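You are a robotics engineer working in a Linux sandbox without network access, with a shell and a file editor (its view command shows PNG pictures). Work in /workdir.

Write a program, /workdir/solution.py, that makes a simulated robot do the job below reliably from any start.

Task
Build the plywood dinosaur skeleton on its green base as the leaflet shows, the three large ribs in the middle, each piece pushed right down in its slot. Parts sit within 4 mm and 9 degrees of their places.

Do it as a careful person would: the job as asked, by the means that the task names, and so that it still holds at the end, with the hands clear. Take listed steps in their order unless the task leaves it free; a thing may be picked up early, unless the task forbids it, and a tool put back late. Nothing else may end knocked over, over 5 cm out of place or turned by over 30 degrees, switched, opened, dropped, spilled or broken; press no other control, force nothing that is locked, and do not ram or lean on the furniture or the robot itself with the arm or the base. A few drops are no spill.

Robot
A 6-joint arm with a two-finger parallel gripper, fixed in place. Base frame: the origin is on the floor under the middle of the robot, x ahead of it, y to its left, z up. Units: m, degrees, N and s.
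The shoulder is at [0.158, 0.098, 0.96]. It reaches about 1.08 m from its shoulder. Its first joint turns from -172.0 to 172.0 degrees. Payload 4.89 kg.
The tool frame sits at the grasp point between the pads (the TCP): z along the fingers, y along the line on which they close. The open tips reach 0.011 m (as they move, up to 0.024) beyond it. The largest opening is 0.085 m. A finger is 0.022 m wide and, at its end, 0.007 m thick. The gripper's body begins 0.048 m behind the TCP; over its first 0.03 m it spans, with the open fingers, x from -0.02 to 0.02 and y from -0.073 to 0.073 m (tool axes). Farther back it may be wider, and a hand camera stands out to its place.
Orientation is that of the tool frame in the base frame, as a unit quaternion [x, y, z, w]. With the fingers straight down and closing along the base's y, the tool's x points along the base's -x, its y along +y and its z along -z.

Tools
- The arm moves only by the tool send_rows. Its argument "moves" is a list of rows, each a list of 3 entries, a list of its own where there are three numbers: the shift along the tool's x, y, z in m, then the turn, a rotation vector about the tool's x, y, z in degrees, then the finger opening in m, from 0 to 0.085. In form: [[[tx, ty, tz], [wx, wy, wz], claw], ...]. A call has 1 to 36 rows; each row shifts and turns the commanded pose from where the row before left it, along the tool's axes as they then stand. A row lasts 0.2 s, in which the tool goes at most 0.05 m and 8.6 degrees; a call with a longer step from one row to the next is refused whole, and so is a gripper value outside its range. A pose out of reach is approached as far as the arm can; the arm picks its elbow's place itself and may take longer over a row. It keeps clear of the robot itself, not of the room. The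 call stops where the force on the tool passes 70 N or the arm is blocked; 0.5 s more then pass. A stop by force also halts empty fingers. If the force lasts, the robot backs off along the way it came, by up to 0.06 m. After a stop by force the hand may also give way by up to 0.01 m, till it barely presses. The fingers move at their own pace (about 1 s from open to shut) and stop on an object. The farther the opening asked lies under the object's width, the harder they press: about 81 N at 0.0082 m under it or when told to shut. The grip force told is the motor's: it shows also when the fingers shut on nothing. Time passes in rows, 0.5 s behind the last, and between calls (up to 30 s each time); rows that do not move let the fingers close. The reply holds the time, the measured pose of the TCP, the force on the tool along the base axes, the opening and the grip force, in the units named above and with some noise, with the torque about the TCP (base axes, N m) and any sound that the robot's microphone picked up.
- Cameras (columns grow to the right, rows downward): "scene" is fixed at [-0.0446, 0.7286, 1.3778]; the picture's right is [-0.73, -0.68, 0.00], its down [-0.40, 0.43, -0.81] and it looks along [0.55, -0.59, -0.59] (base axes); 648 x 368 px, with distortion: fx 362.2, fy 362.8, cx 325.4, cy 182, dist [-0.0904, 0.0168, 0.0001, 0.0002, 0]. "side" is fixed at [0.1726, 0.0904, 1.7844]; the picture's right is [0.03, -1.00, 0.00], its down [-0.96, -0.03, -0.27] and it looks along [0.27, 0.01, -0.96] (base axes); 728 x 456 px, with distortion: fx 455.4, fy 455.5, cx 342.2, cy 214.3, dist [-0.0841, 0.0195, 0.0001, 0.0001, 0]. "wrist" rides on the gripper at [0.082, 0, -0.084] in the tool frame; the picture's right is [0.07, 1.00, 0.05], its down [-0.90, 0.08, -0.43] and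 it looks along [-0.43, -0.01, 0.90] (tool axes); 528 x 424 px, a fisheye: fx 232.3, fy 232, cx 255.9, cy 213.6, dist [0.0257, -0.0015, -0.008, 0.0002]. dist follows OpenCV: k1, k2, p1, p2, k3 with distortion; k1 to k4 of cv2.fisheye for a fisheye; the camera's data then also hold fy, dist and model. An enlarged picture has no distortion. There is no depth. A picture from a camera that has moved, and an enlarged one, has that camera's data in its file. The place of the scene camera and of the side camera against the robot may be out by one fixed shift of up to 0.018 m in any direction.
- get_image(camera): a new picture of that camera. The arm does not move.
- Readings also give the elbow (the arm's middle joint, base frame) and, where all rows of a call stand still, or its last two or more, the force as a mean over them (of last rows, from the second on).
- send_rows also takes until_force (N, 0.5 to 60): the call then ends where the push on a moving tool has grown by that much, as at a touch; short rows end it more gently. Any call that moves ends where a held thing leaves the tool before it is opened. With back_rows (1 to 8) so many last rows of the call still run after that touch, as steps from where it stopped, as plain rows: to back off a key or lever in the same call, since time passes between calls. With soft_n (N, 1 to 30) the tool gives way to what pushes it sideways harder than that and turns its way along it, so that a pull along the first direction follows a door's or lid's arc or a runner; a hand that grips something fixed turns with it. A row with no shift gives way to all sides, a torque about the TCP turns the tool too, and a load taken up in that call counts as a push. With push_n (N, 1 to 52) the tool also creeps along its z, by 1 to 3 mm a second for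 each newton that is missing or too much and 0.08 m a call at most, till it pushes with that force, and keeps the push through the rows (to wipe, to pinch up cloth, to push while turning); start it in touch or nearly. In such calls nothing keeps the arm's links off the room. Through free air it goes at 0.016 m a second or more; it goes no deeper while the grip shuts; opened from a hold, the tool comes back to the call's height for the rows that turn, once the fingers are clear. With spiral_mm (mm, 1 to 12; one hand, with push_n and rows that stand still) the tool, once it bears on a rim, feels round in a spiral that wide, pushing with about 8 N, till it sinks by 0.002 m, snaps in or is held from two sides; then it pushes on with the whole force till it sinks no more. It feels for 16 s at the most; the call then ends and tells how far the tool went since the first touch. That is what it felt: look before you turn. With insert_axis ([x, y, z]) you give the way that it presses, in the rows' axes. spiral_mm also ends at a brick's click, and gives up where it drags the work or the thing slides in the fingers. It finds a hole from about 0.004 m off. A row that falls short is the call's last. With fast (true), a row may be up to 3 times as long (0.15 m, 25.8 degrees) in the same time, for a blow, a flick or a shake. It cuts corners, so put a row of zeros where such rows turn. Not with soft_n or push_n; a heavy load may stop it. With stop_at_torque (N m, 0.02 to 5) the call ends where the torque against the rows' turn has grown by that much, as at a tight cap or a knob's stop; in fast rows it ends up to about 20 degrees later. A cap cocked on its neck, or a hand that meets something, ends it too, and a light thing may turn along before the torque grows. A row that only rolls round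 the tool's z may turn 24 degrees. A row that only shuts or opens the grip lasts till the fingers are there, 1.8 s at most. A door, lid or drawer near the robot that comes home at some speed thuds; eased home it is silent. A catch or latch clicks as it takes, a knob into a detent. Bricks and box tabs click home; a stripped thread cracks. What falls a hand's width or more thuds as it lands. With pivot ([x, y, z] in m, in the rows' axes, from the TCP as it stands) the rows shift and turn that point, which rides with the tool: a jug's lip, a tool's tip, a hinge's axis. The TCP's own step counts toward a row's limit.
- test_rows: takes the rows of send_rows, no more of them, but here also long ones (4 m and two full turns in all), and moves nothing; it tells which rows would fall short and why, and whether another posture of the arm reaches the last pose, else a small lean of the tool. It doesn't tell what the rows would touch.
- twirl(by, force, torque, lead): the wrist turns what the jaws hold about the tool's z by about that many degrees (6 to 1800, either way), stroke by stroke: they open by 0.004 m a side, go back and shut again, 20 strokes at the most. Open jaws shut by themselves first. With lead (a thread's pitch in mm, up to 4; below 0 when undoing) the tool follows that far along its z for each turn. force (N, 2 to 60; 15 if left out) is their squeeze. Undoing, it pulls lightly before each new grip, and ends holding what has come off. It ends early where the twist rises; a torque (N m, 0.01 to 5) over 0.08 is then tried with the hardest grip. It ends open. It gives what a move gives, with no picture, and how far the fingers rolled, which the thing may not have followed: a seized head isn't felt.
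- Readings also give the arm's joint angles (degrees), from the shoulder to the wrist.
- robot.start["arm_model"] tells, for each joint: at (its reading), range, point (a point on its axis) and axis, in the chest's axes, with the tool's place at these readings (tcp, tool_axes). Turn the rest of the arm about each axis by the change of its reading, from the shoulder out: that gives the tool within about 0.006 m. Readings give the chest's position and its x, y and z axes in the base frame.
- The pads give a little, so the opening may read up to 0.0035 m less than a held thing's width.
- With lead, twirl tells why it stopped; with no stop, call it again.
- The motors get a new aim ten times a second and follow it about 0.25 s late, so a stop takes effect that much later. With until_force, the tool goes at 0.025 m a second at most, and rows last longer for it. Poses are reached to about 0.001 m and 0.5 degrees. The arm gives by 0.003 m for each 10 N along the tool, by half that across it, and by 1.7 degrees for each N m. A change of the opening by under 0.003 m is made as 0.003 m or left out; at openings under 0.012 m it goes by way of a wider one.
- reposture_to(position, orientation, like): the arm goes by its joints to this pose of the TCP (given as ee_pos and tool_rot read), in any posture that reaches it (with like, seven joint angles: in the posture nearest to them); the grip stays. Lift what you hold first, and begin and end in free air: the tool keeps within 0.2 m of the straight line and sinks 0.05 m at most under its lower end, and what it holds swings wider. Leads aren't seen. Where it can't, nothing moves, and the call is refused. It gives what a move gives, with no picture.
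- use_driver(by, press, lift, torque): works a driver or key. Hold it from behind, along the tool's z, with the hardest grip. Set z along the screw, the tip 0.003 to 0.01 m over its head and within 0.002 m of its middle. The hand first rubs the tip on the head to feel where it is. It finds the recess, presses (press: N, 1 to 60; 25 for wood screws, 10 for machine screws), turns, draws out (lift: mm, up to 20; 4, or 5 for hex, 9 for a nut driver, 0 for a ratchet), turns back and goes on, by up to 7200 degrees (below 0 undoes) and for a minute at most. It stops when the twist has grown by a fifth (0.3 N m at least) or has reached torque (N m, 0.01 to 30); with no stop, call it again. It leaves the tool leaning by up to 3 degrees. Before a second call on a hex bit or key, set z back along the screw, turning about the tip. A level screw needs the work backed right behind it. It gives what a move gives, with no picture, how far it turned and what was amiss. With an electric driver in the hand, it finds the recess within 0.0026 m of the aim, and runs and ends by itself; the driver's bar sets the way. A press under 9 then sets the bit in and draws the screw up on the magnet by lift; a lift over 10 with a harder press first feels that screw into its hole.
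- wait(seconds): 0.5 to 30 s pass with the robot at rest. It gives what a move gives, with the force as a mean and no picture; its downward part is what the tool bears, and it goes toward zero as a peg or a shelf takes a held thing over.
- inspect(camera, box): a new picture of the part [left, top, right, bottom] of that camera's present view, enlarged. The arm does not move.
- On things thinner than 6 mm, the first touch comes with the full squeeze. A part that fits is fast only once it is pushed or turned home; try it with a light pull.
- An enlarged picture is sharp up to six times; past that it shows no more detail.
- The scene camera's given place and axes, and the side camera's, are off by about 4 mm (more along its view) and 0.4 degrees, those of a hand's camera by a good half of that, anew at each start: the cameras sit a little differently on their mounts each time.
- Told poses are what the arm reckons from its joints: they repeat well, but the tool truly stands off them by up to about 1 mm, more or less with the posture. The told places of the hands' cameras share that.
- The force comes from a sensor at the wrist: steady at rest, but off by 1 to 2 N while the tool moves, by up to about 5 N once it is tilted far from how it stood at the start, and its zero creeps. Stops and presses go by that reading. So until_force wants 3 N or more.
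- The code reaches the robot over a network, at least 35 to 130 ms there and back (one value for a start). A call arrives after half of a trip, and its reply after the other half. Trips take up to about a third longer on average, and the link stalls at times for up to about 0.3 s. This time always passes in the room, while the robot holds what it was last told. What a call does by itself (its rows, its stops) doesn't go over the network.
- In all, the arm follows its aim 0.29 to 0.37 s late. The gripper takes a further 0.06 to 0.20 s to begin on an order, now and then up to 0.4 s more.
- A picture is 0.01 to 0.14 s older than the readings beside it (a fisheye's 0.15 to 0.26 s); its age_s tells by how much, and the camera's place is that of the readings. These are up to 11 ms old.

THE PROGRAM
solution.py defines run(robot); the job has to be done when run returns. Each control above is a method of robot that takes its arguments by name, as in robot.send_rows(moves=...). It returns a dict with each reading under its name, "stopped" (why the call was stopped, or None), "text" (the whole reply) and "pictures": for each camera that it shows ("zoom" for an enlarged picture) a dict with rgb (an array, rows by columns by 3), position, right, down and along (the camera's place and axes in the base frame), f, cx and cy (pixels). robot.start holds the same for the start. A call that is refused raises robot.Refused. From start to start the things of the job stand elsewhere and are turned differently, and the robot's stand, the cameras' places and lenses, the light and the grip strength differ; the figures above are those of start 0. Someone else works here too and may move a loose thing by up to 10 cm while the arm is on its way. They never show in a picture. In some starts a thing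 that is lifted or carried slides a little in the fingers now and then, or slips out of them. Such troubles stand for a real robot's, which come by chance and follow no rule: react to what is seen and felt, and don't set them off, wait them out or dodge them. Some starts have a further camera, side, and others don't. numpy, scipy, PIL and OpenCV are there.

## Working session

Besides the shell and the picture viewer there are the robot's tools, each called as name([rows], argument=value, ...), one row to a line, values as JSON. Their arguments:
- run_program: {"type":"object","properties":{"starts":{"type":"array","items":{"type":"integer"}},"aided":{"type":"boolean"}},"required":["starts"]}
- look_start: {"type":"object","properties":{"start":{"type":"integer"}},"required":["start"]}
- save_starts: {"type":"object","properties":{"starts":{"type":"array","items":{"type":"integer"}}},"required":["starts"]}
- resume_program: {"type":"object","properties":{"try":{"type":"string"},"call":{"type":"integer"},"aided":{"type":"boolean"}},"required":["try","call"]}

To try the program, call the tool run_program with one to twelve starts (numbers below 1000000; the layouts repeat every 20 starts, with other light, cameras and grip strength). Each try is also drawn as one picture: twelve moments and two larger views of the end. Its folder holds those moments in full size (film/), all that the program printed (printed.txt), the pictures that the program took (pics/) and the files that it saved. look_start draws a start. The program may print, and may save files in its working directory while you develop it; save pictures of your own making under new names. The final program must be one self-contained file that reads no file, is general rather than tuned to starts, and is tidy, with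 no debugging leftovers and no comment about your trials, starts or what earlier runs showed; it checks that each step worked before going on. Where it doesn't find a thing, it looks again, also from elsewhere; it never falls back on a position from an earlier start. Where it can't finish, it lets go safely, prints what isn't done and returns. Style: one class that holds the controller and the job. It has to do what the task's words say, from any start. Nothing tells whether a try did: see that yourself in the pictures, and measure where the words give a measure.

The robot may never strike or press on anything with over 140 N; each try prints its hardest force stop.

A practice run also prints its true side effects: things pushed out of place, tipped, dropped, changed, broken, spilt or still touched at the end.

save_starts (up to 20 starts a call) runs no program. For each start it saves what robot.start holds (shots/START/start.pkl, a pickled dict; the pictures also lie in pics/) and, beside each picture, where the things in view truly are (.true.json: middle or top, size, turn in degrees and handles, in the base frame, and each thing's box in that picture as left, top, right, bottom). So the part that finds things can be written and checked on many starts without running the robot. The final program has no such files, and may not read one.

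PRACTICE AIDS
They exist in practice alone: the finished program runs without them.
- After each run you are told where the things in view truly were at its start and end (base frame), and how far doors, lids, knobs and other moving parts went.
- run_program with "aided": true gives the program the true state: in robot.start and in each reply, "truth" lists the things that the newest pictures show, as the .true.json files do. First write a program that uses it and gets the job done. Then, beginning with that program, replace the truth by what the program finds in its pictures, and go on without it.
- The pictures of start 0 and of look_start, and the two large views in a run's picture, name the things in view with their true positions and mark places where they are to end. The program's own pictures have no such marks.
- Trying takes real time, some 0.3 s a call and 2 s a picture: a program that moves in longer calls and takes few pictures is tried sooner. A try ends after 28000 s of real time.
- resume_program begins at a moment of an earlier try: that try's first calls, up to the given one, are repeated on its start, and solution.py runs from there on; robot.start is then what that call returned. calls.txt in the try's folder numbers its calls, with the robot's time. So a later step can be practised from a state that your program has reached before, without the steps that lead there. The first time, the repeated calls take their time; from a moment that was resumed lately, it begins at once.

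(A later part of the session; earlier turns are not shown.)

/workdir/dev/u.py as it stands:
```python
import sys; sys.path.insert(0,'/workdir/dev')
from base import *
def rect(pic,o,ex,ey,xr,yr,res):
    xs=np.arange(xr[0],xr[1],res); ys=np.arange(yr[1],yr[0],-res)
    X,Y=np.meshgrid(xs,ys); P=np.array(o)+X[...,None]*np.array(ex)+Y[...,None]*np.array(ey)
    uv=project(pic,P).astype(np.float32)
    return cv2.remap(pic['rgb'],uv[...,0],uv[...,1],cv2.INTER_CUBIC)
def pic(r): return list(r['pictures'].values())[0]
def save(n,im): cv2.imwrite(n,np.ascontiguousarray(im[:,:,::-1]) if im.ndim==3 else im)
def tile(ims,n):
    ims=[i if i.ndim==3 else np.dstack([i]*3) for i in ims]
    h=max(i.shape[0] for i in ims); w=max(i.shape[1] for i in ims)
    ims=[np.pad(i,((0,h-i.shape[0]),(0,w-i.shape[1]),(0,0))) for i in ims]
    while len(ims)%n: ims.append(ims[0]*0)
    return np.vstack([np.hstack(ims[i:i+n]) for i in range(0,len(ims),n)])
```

```bash
cd /workdir && cat src/p_job.py
```

```text
    # Choosing a grip

    def seats(self, kind, x, z, turn):
        """The places of a piece in the skeleton: two if it may face either way."""
        # Beyond the legs the backbone gives way, and a deep push would lever it out of them.
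        push, force, leeway = (4, 12, 6) if abs(x) < 70 else (1.5, 6, 3)
        pauses = (8 * MM, 5 * MM) if abs(x) > 100 else ()
        return [SimpleNamespace(host=self.base, depth=GRIPS[kind][2] * self.mm, pauses=pauses,
                                local=frame(np.array([x, 0, z]) * self.mm, (turn + flip) * DEG),
                                push=push * MM, pace=3 * MM, force=force, leeway=leeway * MM)
                for flip in ((0, 180) if kind in HALF_OUTLINES else (0,))]

    def free_places(self, piece, rests):
        """Places for a piece in these attitudes: on the table among the kit, then on a holder."""
        points = self.obstacles(piece)
        supports = [(self.site[2, 3], points[points[:, 2] < self.site[2, 3] + 0.01])]
        supports += [(corners_of(body)[:, 2].max(), corners_of(body))
                     for body in self.bodies() if body.tint == "black"]
        places = []
        for level, extent in supports:
            hull = cv2.convexHull(np.float32(extent[:, :2]))[:, 0]
            crowd = cKDTree(points[points[:, 2] > level, :2])
            spots = grid(*map(np.arange, hull.min(0), hull.max(0), (0.01, 0.01))).reshape(-1, 2)
            chosen = []
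            for spot in spots[np.argsort(-crowd.query(spots)[0])]:
                if (len(chosen) < 16 and cv2.pointPolygonTest(hull, spot.tolist(), True) > 0.045
                        and all(length(spot - other) > 0.035 for other in chosen)):
                    chosen.append(spot)
            for spot, rest, yaw in product(chosen, rests, range(0, 360, 15)):
                rest = rest @ frame(-piece.middle)
                height = level - transform(rest, piece.starts)[:, 2].min()
                pose = frame([*spot, height], yaw * DEG) @ rest
                if crowd.query(transform(pose, piece.skin[::7])[:, :2])[0].min() > 0.012:
                    places.append(SimpleNamespace(
                        host=self.table, depth=0.0, local=inverse(self.table.pose) @ pose,
                        pauses=(), push=6 * MM, pace=1 * MM, force=5, leeway=6 * MM))
        return places

    def can_enter(self, tool, opening, width, points):
        """Whether the open hand can come along its axis to a pose, and shut to a width there."""
        if -tool[2, 2] < np.cos(MOST_LEAN) or abs(self.twist(tool)) > 166 * DEG:
            return False
        arm = self.arm_boxes(tool, opening, 1.2 * MM)
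        corners = np.vstack([corners_of(box) for box in hand_boxes(tool, width) + arm[-2:]])
        return not (any(distances(slab, corners).min() < -1.5 * MM for slab in self.slabs())
                    or any(in_the_way(points, arm, -APPROACH * tool[:3, 2], UP)))

    def has_room(self, tool, grip, points):
        """Whether the hand gets to a grip at this pose, and straight up or down with it."""
        boxes = self.arm_boxes(tool, grip.opening, 1.2 * MM) + hand_boxes(tool, grip.width)[:5:4]
        return (self.can_enter(tool, grip.opening, grip.width, points)
                and not any(in_the_way(points, boxes, UP)))

    def choices(self, piece, grips, places, points, verdicts):
        """The places that a piece can be brought to among points, each with the best grip."""
        def passes(test, key, *arguments):
            key = test.__name__, id(grip), key.tobytes()
            if key not in verdicts:
                verdicts[key] = test(*arguments)
            return verdicts[key]

        def fits(pose):
            return (passes(can_hold, pose[2], posed(piece, pose), grip, self.site[2, 3])
                    and passes(self.has_room, pose, pose @ grip.pose, grip, points))

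        def reaches(pose):
            return passes(self.can_reach, pose, pose @ grip.pose)

        alongs = np.array([grip.pose[:3, 2] for grip in grips])
        flaws = np.array([grip.flaw for grip in grips])
        for place in places:
            start, end = ends = np.array([piece.pose, place.host.pose @ place.local])
            leans = np.arccos(np.clip(-alongs @ ends[:, 2, :3].T, -1, 1))
            costs = flaws + ((leans / (25 * DEG)) ** 2).sum(1)
            usable = np.flatnonzero((leans.max(1) < MOST_LEAN) & np.isfinite(flaws))
            for index in usable[np.argsort(costs[usable])]:
                grip = grips[index]
                if not fits(start) or fits(end) and not reaches(start):
                    flaws[index] = np.inf
                elif fits(end) and reaches(end):
                    twists = [self.twist(tool) for tool in ends @ grip.pose]
                    yield SimpleNamespace(grip=grip, place=place, pose=end,
                                          cost=costs[index] + length(twists) / 3)
                    break

    def plan(self, piece, seats):
        """A grip and where it takes the piece: to its seat, or else to where it lies better."""
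        points, verdicts = self.obstacles(piece), {}

        def ways(body, grips, places, later=0):
            for way in self.choices(body, grips, places, points, verdicts):
                way.cost += later
                yield way

        def cost(found):
            return min((way.cost for way in found), default=np.inf)

        def onward(body):
            found = list(ways(body, grips, seats))
            return found if cost(found) < 16 else [*found, *islice(ways(body, grips, stands, 3), 4)]

        def by_lying():
            for way in ways(piece, grips, self.free_places(piece, LYING)):
                way.cost += cost(onward(posed(piece, way.pose)))
                if way.cost < np.inf:
                    yield way

        usual = usual_grips(piece, self.mm)
        found = [way for grip in usual for way in ways(piece, [grip], seats)]
        if not found:
            grips = other_grips(piece)
            stands = [] if piece.kind == "backbone" else self.free_places(piece, STANDING)[:72]
            found = onward(piece)
        if cost(found) > 17:
            found += islice(by_lying(), 12)
        if cost(found) > 24:
            slants = self.free_places(piece, tipping(piece))[:200]
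            found += islice(ways(piece, grips, slants, 18), 12)
        return min(found, key=lambda way: way.cost, default=None)

    def way_out(self, piece):
        """The shift along the table after which a gripped piece has least in its way up."""
        points = self.obstacles(piece)
        points = widened(points[points[:, 2] > self.site[2, 3] + 20 * self.mm], 3 * MM)
        boxes = [piece, *hand_boxes(self.tool, self.reading["grip_width"])]
        own = transform(piece.pose, piece.skin)
        in_slot = any(distances(slab, own).min() < -1.5 * MM for slab in self.slabs())
        if in_slot or not any(in_the_way(points, [piece], UP)):
            return np.zeros(3)
        return min(level_shifts(0, 12, 25, 50, 80), key=lambda shift: length(shift) / (4 * MM)
                   + sum(in_the_way(points, boxes, 3 * MM * UP, shift, UP)))

    # Building

    def best_push(self, piece):
        """Where the shut fingers begin and end a push that takes a piece toward the open."""
        points = self.obstacles(piece)
        own = transform(piece.pose, piece.skin)
        tall = points[points[:, 2] > own[:, 2].min() + 3 * MM]
        crowd = cKDTree(tall[:, :2])

        def crowding(shift):
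            return (sum(in_the_way(tall, [piece], shift)) * MM
                    - np.minimum(crowd.query((own + shift)[::5, :2])[0], 0.05).mean())

        for shift in sorted(level_shifts(25, 50), key=crowding)[:20]:
            stroke = shift + 5 * MM * unit(shift)
            for start in pushes(piece, unit(shift)):
                if (self.can_enter(start, 0, 0, points)
                        and not any(in_the_way(points, self.arm_boxes(start, 0, MM), stroke))
                        and self.can_reach(start)):
                    dbg('  DRAW', shift * 1000, start, np.arccos(-start[2, 2]) / DEG)
                    return start, shifted(start, stroke)
        return None, None

    def push_out(self, piece):
        """Pushes a piece out of a place where it cannot be gripped. Tells whether it got at it."""
        start, end = self.best_push(piece)
        if start is None:
            return False
        piece.known, piece.group = False, "loose"
        self.opening = 0.0
        if self.travel(backed_off(start)):
            if self.move(start, step=0.002, until_force=5):
                self.move(end, step=0.004, until_force=5)
                self.move(start, step=0.008)
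            self.move(backed_off(start), step=0.01)
        return True

    def pick(self, piece, way):
        """Grips a piece and lifts it. Tells whether it is in the hand."""
        grip = way.grip
        goal = piece.pose @ grip.pose
        before = backed_off(goal)
        self.opening = grip.opening
        if not self.travel(before):
            return False
        creep = [goal @ frame(-gap * MM * UP) for gap in (4, 3, 2, 1, 0, 0)]
        self.move(*creep, step=0.003, until_force=6)
        if length((self.tool - goal)[:3, 3]) < 3 * MM:
            self.set_opening(0.0)
        dbg('  shut', self.reading['grip_width'], grip.width, self.reading['force'], inverse(goal) @ self.tool, 'lean', np.arccos(-goal[2, 2]) / DEG, 'twist', self.twist(goal) / DEG, self.reading['joint angles'][-1])
        if not -3.7 * MM < self.reading["grip_width"] - grip.width < 4 * MM:
            piece.known = piece.group != "loose"
            self.set_opening(grip.opening)
            self.move(before, step=0.01)
            return False
        shift = self.way_out(piece)
        if shift.any(): dbg('  way out', shift * 1000)
        self.held, self.grip = piece, grip
        self.in_hand = centred(inverse(self.tool) @ piece.pose, grip)
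        piece.known, piece.group = False, "loose"

        # A piece that has fallen askew into a slot is wedged there until it is turned square.
        askew = sum(yaw_of(pose @ inverse(piece.pose)) * is_near(piece, pose, 0.05, 25 * DEG)
                    for pose in (way.pose, way.pose @ frame(yaw=np.pi)))
        free = about(middle_of(piece), [0, 0, 3 * MM, 0, 0, askew]) @ self.aim
        self.move(free, shifted(free, shift), shifted(free, shift + 0.027 * UP), step=0.01)
        return True

    def measure_grip(self, points=()):
        """Measures how the held piece sits. The close-up that it gives also shows the points."""
        view = self.close_up(np.vstack([corners_of(self.load(), 0.015), *points]))
        before = self.in_hand  # dev
        pose = pose_between_pads(view, self.load(), self.tool, self.grip, self.bodies())
        self.in_hand = inverse(self.tool) @ pose
        dbg('   slid', self.in_hand @ inverse(before)); tr(self, self.load())
        return self.past_load(view)

    def grip_agreement(self):
        """How well the held piece is seen to sit where it was last measured."""
        view = self.close_up(corners_of(self.load(), 0.015))
        return agreement([view], [self.load()], self.bodies(), doubt=30)

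    def line_up(self, goal):
        """Goes to a pose, and evens out the arm's own error at the foot of the held piece."""
        self.move(goal, rest=2)
        for _ in range(3):
            miss = ((goal - self.tool) @ self.in_hand)[:3, 3] * [1, 1, 0]
            dbg('   miss', miss * 1000)
            if np.abs(miss).max() < 0.55 * MM:
                return
            self.move(shifted(self.aim, miss), rest=2)

    def tool_over(self, place, height=0.0, aside=(0, 0)):
        """The tool's pose with the held piece above a place, and so many mm beside it."""
        pose = place.host.pose @ place.local @ frame(np.append(aside, 0) * MM)
        return shifted(pose @ inverse(self.in_hand), height * UP)

    def approach(self, place):
        """Takes the held piece close over a place and measures both. Tells whether it got there."""
        skeleton = self.members("skeleton") * (place.host is self.base)
        for offset in (0.05, -0.08, None):
            if not self.travel(self.raised(self.tool_over(place))):
                return False
            wide = self.measure_grip([corners_of(body, 0.01) for body in skeleton])
            if not skeleton or self.follow([wide], "skeleton", 0.5):
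                break
            if not offset:
                raise RuntimeError("the skeleton no longer looks as it was built")
            dbg('BASE MOVED')
            self.survey(["skeleton"], offset)
            for body in skeleton:
                body.known = True
        self.move(self.tool_over(place, place.depth + 0.01), rest=2)
        close = self.measure_grip()
        if skeleton:
            self.align([wide, close], skeleton, ON_TABLE, 0.45, (2, 1, 0.6, 0.4))
        return True

    def sag(self):
        """How far the held piece is seen to press its seat down by rocking the backbone."""
        view = self.past_load(self.close_up(corners_of(self.load(), 0.015)))
        upper, foot = self.built[2:], self.load().pose[:3, 3]
        others = self.bodies(*upper)
        leg = min(self.built[:2], key=lambda leg: length(middle_of(leg) - foot))
        pivot = transform(leg.pose, (leg.high[2] - 14 * self.mm) * UP)
        axis = np.cross(UP, foot - pivot)
        fits = []
        for depth in (0, 4, 8, 12):
            start = about(pivot, [0, 0, 0, *axis * depth * MM / (axis @ axis)])
            motion = fit_together([view], moved(upper, start), (1, 1, 1, 0.5, 0.5, 0.5), others,
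                                  (3, 1.5, 1)) @ start
            sag = (foot - transform(motion, foot))[2]
            merit = agreement([view], moved(upper, motion), others, doubt=30)
            fits.append((merit - 0.012 * abs(sag) / MM, sag))
        dbg('   sag', max(fits)[1] * 1000)
        return max(fits)[1]

    def press(self, place, bottom):
        """Pushes the held piece down toward a pose. Tells whether it got right into the place."""
        unmoved = self.grip_agreement()
        for height in (*place.pauses, -place.push):
            arrived = self.move(shifted(bottom, height * UP), step=place.pace, rest=2,
                                until_force=place.force)
            if place.pauses and self.sag() > 5.7 * MM - height / 3:
                return False
            if not arrived:
                break
        return ((self.tool - self.tool_over(place))[2, 3] < place.leeway
                and self.grip_agreement() > unmoved / 2)

    def put(self, place):
        """Puts the held piece into a place and lets go. Tells whether it went in."""
        height = place.depth + 3 * MM
        for aside in PROBES:
            if not self.approach(place):
                break
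            self.line_up(self.tool_over(place, height, aside))
            start = self.aim
            if self.press(place, shifted(start, -height * UP)):
                dbg('  in', aside, inverse(self.tool_over(place)) @ self.tool, self.reading['force'])
                self.held.pose = place.host.pose @ place.local
                self.let_go()
                return True
            dbg('  NOT in', aside, inverse(self.tool_over(place)) @ self.tool, self.reading['force'])
            self.move(start, step=place.pace)
        return False

    def let_go(self):
        self.held.known, self.held = True, None
        self.set_opening(self.grip.opening)
        self.move(backed_off(self.aim), step=0.015)

    def set_aside(self):
        """Sets the held piece down on a free place, or else on whatever is below it."""
        points, grip = self.obstacles(), self.grip
        for place in self.free_places(self.held, STANDING + LYING):
            piece = posed(self.held, place.host.pose @ place.local)
            if (can_hold(piece, grip, self.site[2, 3])
                    and self.has_room(piece.pose @ grip.pose, grip, points)
                    and self.can_reach(piece.pose @ grip.pose)):
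                if self.put(place):
                    return
                break
        self.move(shifted(self.aim, -0.3 * UP), step=1.5 * MM, until_force=4)
        self.held.pose = self.load().pose
        self.let_go()

    def bring(self, piece, places):
        """Puts a piece in one of the places, and tries again until it is seen there.

        Gives that place, or None if the hand cannot get at the piece.
        """
        set_down, shoves = False, 0
        for _ in range(10):
            self.locate(piece)
            for place in places:
                if set_down and is_near(piece, place.host.pose @ place.local, 3 * MM, 6 * DEG):
                    return place
            way, set_down = self.plan(piece, places), False
            try:
                if not way:
                    shoves += 1
                    if shoves > 2 or not self.push_out(piece):
                        return None
                elif self.pick(piece, way):
                    set_down = self.put(way.place)
                    if not set_down:
                        self.set_aside()
            except InterruptedError:
                print(f"The {piece.kind} slipped out of the fingers.")
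        raise RuntimeError(f"the {piece.kind} could not be put in its place")

    def dig_out(self, piece):
        """Takes the last pieces off the skeleton, until one that fell under them is free."""
        def stand_aside(body):
            body.group = "loose"
            return self.bring(body, self.free_places(body, STANDING)[:72])

        while len(self.built) > 3 and distances(self.base, middle_of(piece)) < 0.04:
            dbg('DIG', self.built[-1].kind, len(self.robot.log))
            if stand_aside(self.built.pop()) and stand_aside(piece):
                return
        raise RuntimeError(f"the {piece.kind} cannot be reached where it lies")

    def spare(self, kind):
        return next(body for body in self.kit if body.kind == kind and body.group != "skeleton")

    def clear_site(self):
        """Moves the skull aside if the skeleton would grow over it, or too close to grip it."""
        def free_grips(pose, margin):
            if any(in_the_way(widened(points, margin), [posed(skull, pose)], UP)):
                return 0
            return sum(self.has_room(pose @ grip.pose, grip, widened(points, margin))
                       for grip in usual_grips(skull, self.mm))

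        skull = self.spare("skull")
        points = np.vstack([transform(self.base.pose @ self.seats(*step)[0].local,
                                      self.spare(step[0]).skin) for step in STEPS[:-2]]
                           + [self.obstacles(*self.kit)])
        if not skull.known:
            self.locate(skull)
        if not free_grips(skull.pose, 3 * MM):
            places = list(islice((place for place in self.free_places(skull, STANDING)
                                  if free_grips(place.host.pose @ place.local, 0.012) == 2), 12))
            dbg('CLEAR', len(places))
            if places:
                self.bring(skull, places)

    def add(self, kind, x, z, turn):
        """One step of the leaflet."""
        dbg('STEP', kind, self.reading['time'], len(self.robot.log))
        piece = self.spare(kind)
        seat = self.bring(piece, self.seats(kind, x, z, turn))
        if seat:
            piece.pose, piece.drawn = self.base.pose @ seat.local, self.base.drawn @ seat.local
            piece.group = "skeleton"
            self.built.append(piece)
        else:
            self.dig_out(piece)

    def review(self):
        """Looks at the skeleton from three sides and names the pieces that are out of place."""
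        skeleton = self.members("skeleton")
        points = np.vstack([corners_of(body, 0.01) for body in skeleton])
        views = self.circle(self.base.pose[:3, 3], lambda: self.close_up(points))
        self.follow(views, "skeleton")
        for piece in self.built:
            seat = piece.pose
            if not (self.align(views, [piece], IN_SLOT, 0.45)
                    and is_near(piece, seat, 4 * MM, 9 * DEG)):
                print(f"Not done: a {piece.kind} is no longer in its place.")

    def build(self):
        try:
            self.find_base()
            self.draw_kit()
            self.survey(list(HOLDERS))
            self.clear_site()
            while len(self.built) < len(STEPS):
                self.add(*STEPS[len(self.built)])
            self.review()
        except (RuntimeError, self.robot.Refused) as trouble:
            missing = ", ".join(step[0] for step in STEPS[len(self.built):])
            print(f"Stopped: {trouble}. Not put in: {missing}.")
        finally:
            if self.held:
                with suppress(InterruptedError):
                    self.set_aside()
            self.move(shifted(self.aim, 0.05 * UP))


def run(robot):
    SkeletonBuilder(robot).build()
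```

```bash
cd /workdir && ls runs/046_start0 | head; awk '/STEP skull/,0' runs/046_start0/dbg.txt | cut -c1-170 | head -120
```

```text
calls.txt
dbg.txt
film
film.png
log.pkl
pics
printed.txt
solution.py
states.pkl
STEP skull 600.6 359
   fit skull 1 0.9624 <-0.3 -0.1 0.0 | 0.0 -0.0 -0.7>
   fit skull 1 0.9624 <0.1 0.1 0.1 | 0.1 -0.2 0.0>
      truth [-0.161, -0.612, -0.446] 0 0.208
  shut 0.0177 0.01763 [-0.6, 0.2, 0.7] <0.8 0.3 -0.5 | 0.1 0.0 -0.1> lean 0.208 twist 46.71 -46.8
   held 0.8889
   slid <-1.5 0.2 1.5 | -0.0 4.9 0.0>
      truth [0.57, -0.377, -0.442] 5 4.919
   fit base 13 0.9605 <-0.0 0.0 -0.0 | -0.0 0.0 -0.3>
   held 0.9074
   slid <0.0 -0.2 0.2 | -0.0 0.3 -0.0>
      truth [-0.078, -0.148, -0.562] 0 0.2925
   fit base 13 0.9729 <-0.1 -0.0 -0.1 | -0.0 0.0 0.1>
   miss [0.167, 0.459, -0.0]
   sag 5.69
  NOT in (2.5, 0.0) <-3.4 0.1 -7.6 | 0.1 0.3 0.1> [-0.1, -0.1, 0.1]
   held 0.8936
   slid <0.0 0.2 0.1 | 0.0 -0.1 0.0>
      truth [-0.446, -0.534, -0.466] 0 0.2934
   fit base 13 0.5203 <1.1 -0.2 0.0 | -0.0 0.0 -0.0>
   fit base 13 0.3856 <-20.2 -0.2 0.0 | -0.0 0.0 0.0>
   fit base 13 0.5203 <1.1 -0.2 0.0 | -0.0 0.0 -0.0>
   held 0.7091
   slid <-0.0 -0.2 -0.2 | -0.0 0.2 -0.0>
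      truth [0.114, -0.514, 0.017] 0 0.1402
   fit base 13 0.4879 <0.5 -0.1 -0.0 | -0.0 0.0 -0.0>
   miss [-0.098, 0.104, 0.0]
   sag 8.778
  NOT in (0, 0) <-0.8 0.4 -7.8 | -0.1 -0.1 0.1> [-0.4, 0.6, 0.4]
   held 0.8936
   slid <-0.0 0.1 0.1 | 0.0 -0.1 0.0>
      truth [0.019, -0.429, -0.373] 0 0.2472
   fit base 13 0.5489 <-0.2 -0.0 -0.0 | -0.0 0.0 0.1>
   fit base 13 0.4037 <-21.4 -0.2 0.0 | -0.0 -0.0 0.1>
   fit base 13 0.5489 <-0.2 -0.0 -0.0 | -0.0 0.0 0.1>
   held 0.7885
   slid <0.0 -0.2 0.1 | -0.0 0.1 -0.0>
      truth [0.09, -0.226, -0.468] 0 0.1626
   fit base 13 0.4718 <-0.9 0.2 -0.0 | -0.0 0.0 -0.3>
   miss [0.081, 0.471, -0.0]
   sag 11.11
  NOT in (0, 0) <-0.9 0.4 -8.5 | -0.1 -0.1 -0.2> [-1.1, 0.8, 2.7]
   held 0.8936
   slid <-0.1 0.4 -0.1 | 0.0 -0.1 0.0>
      truth [0.182, -0.532, -0.344] 0 0.2221
   fit base 13 0.975 <-3.6 -0.1 0.0 | -0.0 -0.0 0.2>
   held 0.9074
   slid <0.0 -0.2 0.2 | -0.0 0.1 -0.0>
      truth [0.131, 0.13, -0.451] 0 0.1578
   fit base 13 0.9786 <-0.1 0.0 -0.2 | -0.0 0.0 -0.0>
   miss [-0.044, -0.175, -0.0]
   sag 0.6994
   sag 0.9861
   sag 2.745
  in (0, 1.2) <-0.2 0.8 0.8 | -0.0 0.0 -0.1> [-0.6, 0.0, 2.2]
   fit skull 1 0.973 <1.1 1.4 0.2 | 0.1 -0.1 0.3>
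      truth [-0.584, -0.357, -0.867] 0 0.188
STEP horn piece 672.2 409
   fit leg holder 2 0.9569 <0.6 -0.1 0.0 | 0.0 -0.0 -0.1>
   fit horn piece 1 0.9583 <0.0 -0.2 0.0 | -0.3 -0.0 0.0>
      truth [0.561, 0.507, -0.128] 0 0.2849
  shut 0.0455 0.04575 [-0.6, 0.5, 0.2] <-0.1 0.3 -0.0 | 0.1 -0.0 -0.1> lean 0.2849 twist -19.2 19.1
   held 0.5789
   TIPPED 0.8
   slid <0.1 -1.1 -0.9 | -4.6 0.2 0.1>
      truth [0.076, 0.118, -0.48] 5 4.611
   fit base 14 0.9181 <0.7 -0.1 0.1 | -0.0 0.0 0.4>
   held 0.7447
   slid <-0.1 0.2 -0.3 | -0.2 -0.1 -0.0>
      truth [-0.149, -0.23, -0.339] 0 0.3528
   fit base 14 0.9112 <0.1 -0.1 0.1 | -0.0 0.0 0.0>
   miss [0.307, -0.334, 0.0]
   sag 0.5425
   sag 3.022
   sag 9.158
  NOT in (-0.0, 2.2) <-1.6 0.5 1.3 | 0.0 0.0 -0.1> [-1.2, 0.8, 1.4]
   held 0.7736
   slid <-0.0 -0.0 -0.2 | 0.1 0.2 0.1>
      truth [-0.561, 0.402, -0.019] 0 0.1909
   fit base 14 0.6393 <-3.7 -0.4 0.0 | -0.0 -0.0 0.0>
   fit base 14 0.6829 <-8.3 -0.0 -0.0 | -0.0 0.0 -0.2>
   fit base 14 0.6393 <-3.7 -0.4 0.0 | -0.0 -0.0 0.0>
   held 0.3409
   TIPPED 0.8444
   slid <0.2 -0.0 -4.5 | -0.1 -0.7 0.3>
      truth [0.109, 0.611, 0.874] 0 0.6552
   fit base 14 0.6186 <-0.1 -0.4 0.0 | -0.0 0.0 0.2>
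   miss [-0.222, -0.683, -0.0]
   miss [-0.222, -0.683, -0.0]
   miss [-0.022, 0.717, 0.0]
   sag 3.685
  NOT in (0, 0) <0.5 -1.6 -7.3 | 0.0 -0.1 -0.1> [-0.4, 0.6, 1.2]
   held 0.7143
   slid <-0.2 -0.3 -0.9 | -0.5 1.1 -0.2>
      truth [0.411, 0.435, -0.026] 1 1.083
   fit base 14 0.6385 <-0.2 0.9 0.0 | -0.0 -0.0 -0.3>
   fit base 14 0.6533 <-4.5 0.9 -0.0 | -0.0 0.0 -0.3>
   fit base 14 0.6385 <-0.2 0.9 0.0 | -0.0 -0.0 -0.3>
   held 0.75
   slid <0.1 0.1 0.0 | -0.1 -0.1 -0.2>
      truth [-0.547, 0.527, -0.107] 0 0.09979
   fit base 14 0.6143 <-0.1 -0.6 0.0 | -0.0 -0.0 0.3>
   miss [-0.038, 0.62, 0.0]
   miss [-0.138, -1.08, 0.0]
   miss [0.062, 0.32, 0.0]
   sag 3.898
  NOT in (0, 0) <-0.4 -1.1 -8.3 | -0.1 -0.1 0.0> [-0.1, 0.5, 1.0]
   held 0.7255
   slid <-0.1 0.1 0.0 | 0.0 0.0 -0.0>
      truth [-0.263, 0.458, 0.038] 0 0.06625
   fit base 14 0.6038 <0.1 0.1 0.0 | -0.0 -0.0 -0.1>
   fit base 14 0.6275 <-4.2 0.5 -0.0 | -0.0 0.0 -0.2>
   fit base 14 0.6038 <0.1 0.1 0.0 | -0.0 -0.0 -0.1>
   held 0.7429
   slid <0.2 -0.1 0.2 | 0.0 -0.1 0.1>
      truth [-0.33, 0.587, -0.054] 0 0.1165
   fit base 14 0.6073 <0.0 -0.2 0.0 | -0.0 -0.0 0.1>
   miss [-0.069, 0.184, 0.0]
   sag 3.852
  NOT in (0, 1.2) <-1.2 -1.1 -8.1 | -0.0 -0.1 0.2> [-0.5, 0.2, 0.4]
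```

```bash
cd /workdir && cat dev/jam2.py; cat dev/mk.sh; cat dev/tp.py
```

```text
_P0=PROBES; _put=SkeletonBuilder.put; _seen=set()
def _put2(self,place):
    global PROBES
    x=round(place.local[0,3]/self.mm); PROBES=_P0
    if place.host is self.base and x not in _seen:
        _seen.add(x); r=np.random.default_rng([abs(x),int(self.robot.start['ee_pos'][0]*1e4)%997])
        e={141:-2.2,-118:r.choice([-2.2,3.5]),-142:r.choice([-3,3.5])}.get(x,r.choice([-2.5,2.5]))*(np.sign(x) or 1)
        PROBES=(tuple(map(float,(np.array([e,0])@place.local[:2,:2]).round(1))),)+_P0
    return _put(self,place)
SkeletonBuilder.put=_put2
#!/bin/bash
# mk.sh [extra files]: builds a dev solution.py with logging
cd /workdir; cat src/[a-z]_*.py "$@" dev/logwrap.py > solution.py; python3 -m py_compile solution.py
# tp.py run c0 c1 : tile pictures of a run without log
import glob,cv2,sys,numpy as np
r=sys.argv[1]
calls=[l.split() for l in open(f'/workdir/runs/{r}/calls.txt') if l[0].isdigit()]
pc=[int(c[0]) for c in calls if c[3] in('inspect','get_image')]
fs=sorted(f for f in glob.glob(f'/workdir/runs/{r}/pics/*.png') if not f.split('/')[-1].startswith('000'))
ims=[]
for c,f in zip(pc,fs):
    if int(sys.argv[2])<=c<=int(sys.argv[3]):
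        im=cv2.imread(f); s=420/max(im.shape[:2]); im=cv2.resize(im,None,fx=s,fy=s,interpolation=cv2.INTER_AREA); print(c,f)
        o=np.zeros((420,420,3),np.uint8); o[:im.shape[0],:im.shape[1]]=im; cv2.putText(o,str(c),(5,20),0,0.6,(0,255,255),2); ims.append(o)
while len(ims)%3: ims.append(ims[0]*0)
cv2.imwrite('/workdir/dev/a.png',np.vstack([np.hstack(ims[i:i+3]) for i in range(0,len(ims),3)]))
```

```bash
cd /workdir; cat dev/t20.py; python3 dev/t20.py 046_start0 365 410; tail -30 runs/046_start0/dbg.txt | cut -c1-150
```

```text
# t20.py run c0 c1 [cols] : tile the pictures taken between two calls
from lib import *
run,c0,c1=sys.argv[1],int(sys.argv[2]),int(sys.argv[3]); L,out=load(run)
ims=[]
for o in out:
    if c0<=o.call<=c1:
        im=np.array(o.pic['rgb'],np.uint8); s=420/max(im.shape[:2]); im=cv2.resize(im,None,fx=s,fy=s,interpolation=cv2.INTER_AREA); cv2.putText(im,str(o.call),(5,20),0,0.6,(255,255,0),2); ims.append(im)
save('a.png',tile(ims,int(sys.argv[4]) if len(sys.argv)>4 else 3))
   held 0.7049
   slid <-0.1 0.3 -0.1 | 0.0 0.0 -0.0>
      truth [0.159, 0.241, -0.951] 0 0.1832
   fit base 14 0.9313 <-3.1 -0.2 0.1 | -0.0 -0.0 0.5>
   held 0.7313
   slid <0.0 -0.1 0.4 | 0.1 -0.1 -0.1>
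      truth [-0.048, 0.087, 0.335] 0 0.1571
   fit base 14 0.9444 <0.3 -0.0 0.1 | -0.0 0.0 0.0>
   miss [0.347, -0.369, -0.0]
   sag -1.346
   sag -1.423
   sag 0.1993
  in (2, -1.2) <1.4 -1.7 1.3 | -0.0 0.1 0.1> [0.1, 0.0, 1.1]
   fit horn piece 1 0.9343 <0.6 -0.1 0.3 | -0.3 -0.0 -0.7>
      truth [-0.066, 0.674, -0.509] 0 0.2795
   fit base 15 0.964 <-0.4 0.2 0.0 | -0.0 -0.0 -0.1>
   fit small leg frame 1 0.9341 <0.1 -0.0 0.4 | -0.1 -0.2 -0.3>
   fit large leg frame 1 0.9091 <0.0 0.2 0.1 | 0.1 -0.1 -0.4>
   fit backbone 1 0.9457 <-0.0 -0.0 -0.0 | -0.0 -0.1 -0.0>
   fit large rib 1 0.9216 <-0.1 0.3 -0.1 | 0.2 -0.0 -0.2>
   fit large rib 1 0.9397 <-0.2 -0.1 0.0 | -0.1 0.0 -0.1>
   fit large rib 1 0.9478 <-0.0 0.1 -0.1 | 0.1 -0.0 -0.1>
   fit small rib 1 0.8966 <0.0 -0.1 0.3 | -0.1 -0.0 -0.2>
   fit small rib 1 0.9012 <-0.1 -0.0 0.3 | 0.1 0.0 -0.1>
   fit tail bone 1 0.8158 <-0.1 -0.1 0.5 | -0.1 0.2 0.0>
   fit tail bone 1 0.8485 <0.1 0.0 -0.1 | 0.2 0.0 -0.0>
   fit tail bone 1 0.8889 <0.0 -0.1 -0.2 | 0.0 0.2 0.1>
   fit neck frill 1 0.9485 <0.3 -0.0 0.1 | -0.2 -0.3 -0.1>
   fit skull 1 0.8493 <0.6 0.1 0.1 | 0.2 -0.2 -0.2>
   fit horn piece 1 0.8793 <0.2 -0.0 -0.1 | 0.1 0.1 -0.5>
```

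View /workdir/dev/a.png

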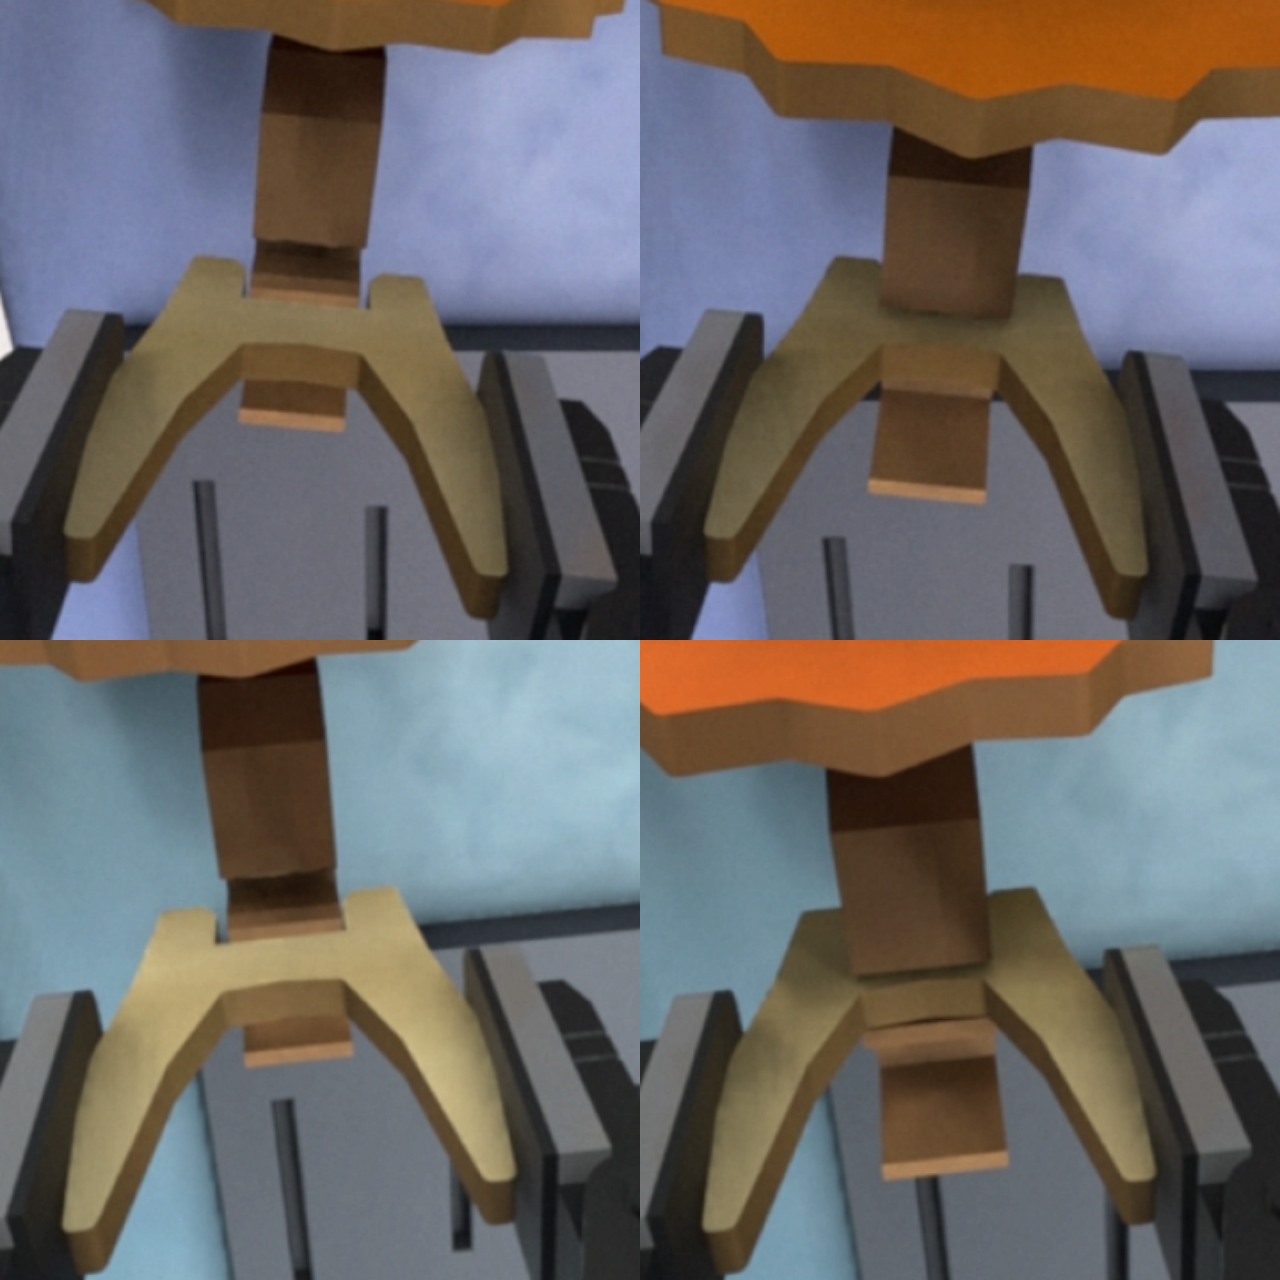

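```bash
cd /workdir && ls -la a.png dev/a.png; grep -n "def save" -A4 dev/lib.py; cd dev && python3 t20.py 046_start0 365 400 4; ls -la a.png; rm -f ../a.png
```

```text
-rw-r--r-- 1 agent agent 4259962 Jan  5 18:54 a.png
-rw-r--r-- 1 agent agent 1504163 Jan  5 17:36 dev/a.png
-rw-r--r-- 1 agent agent 3326287 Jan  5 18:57 a.png
```

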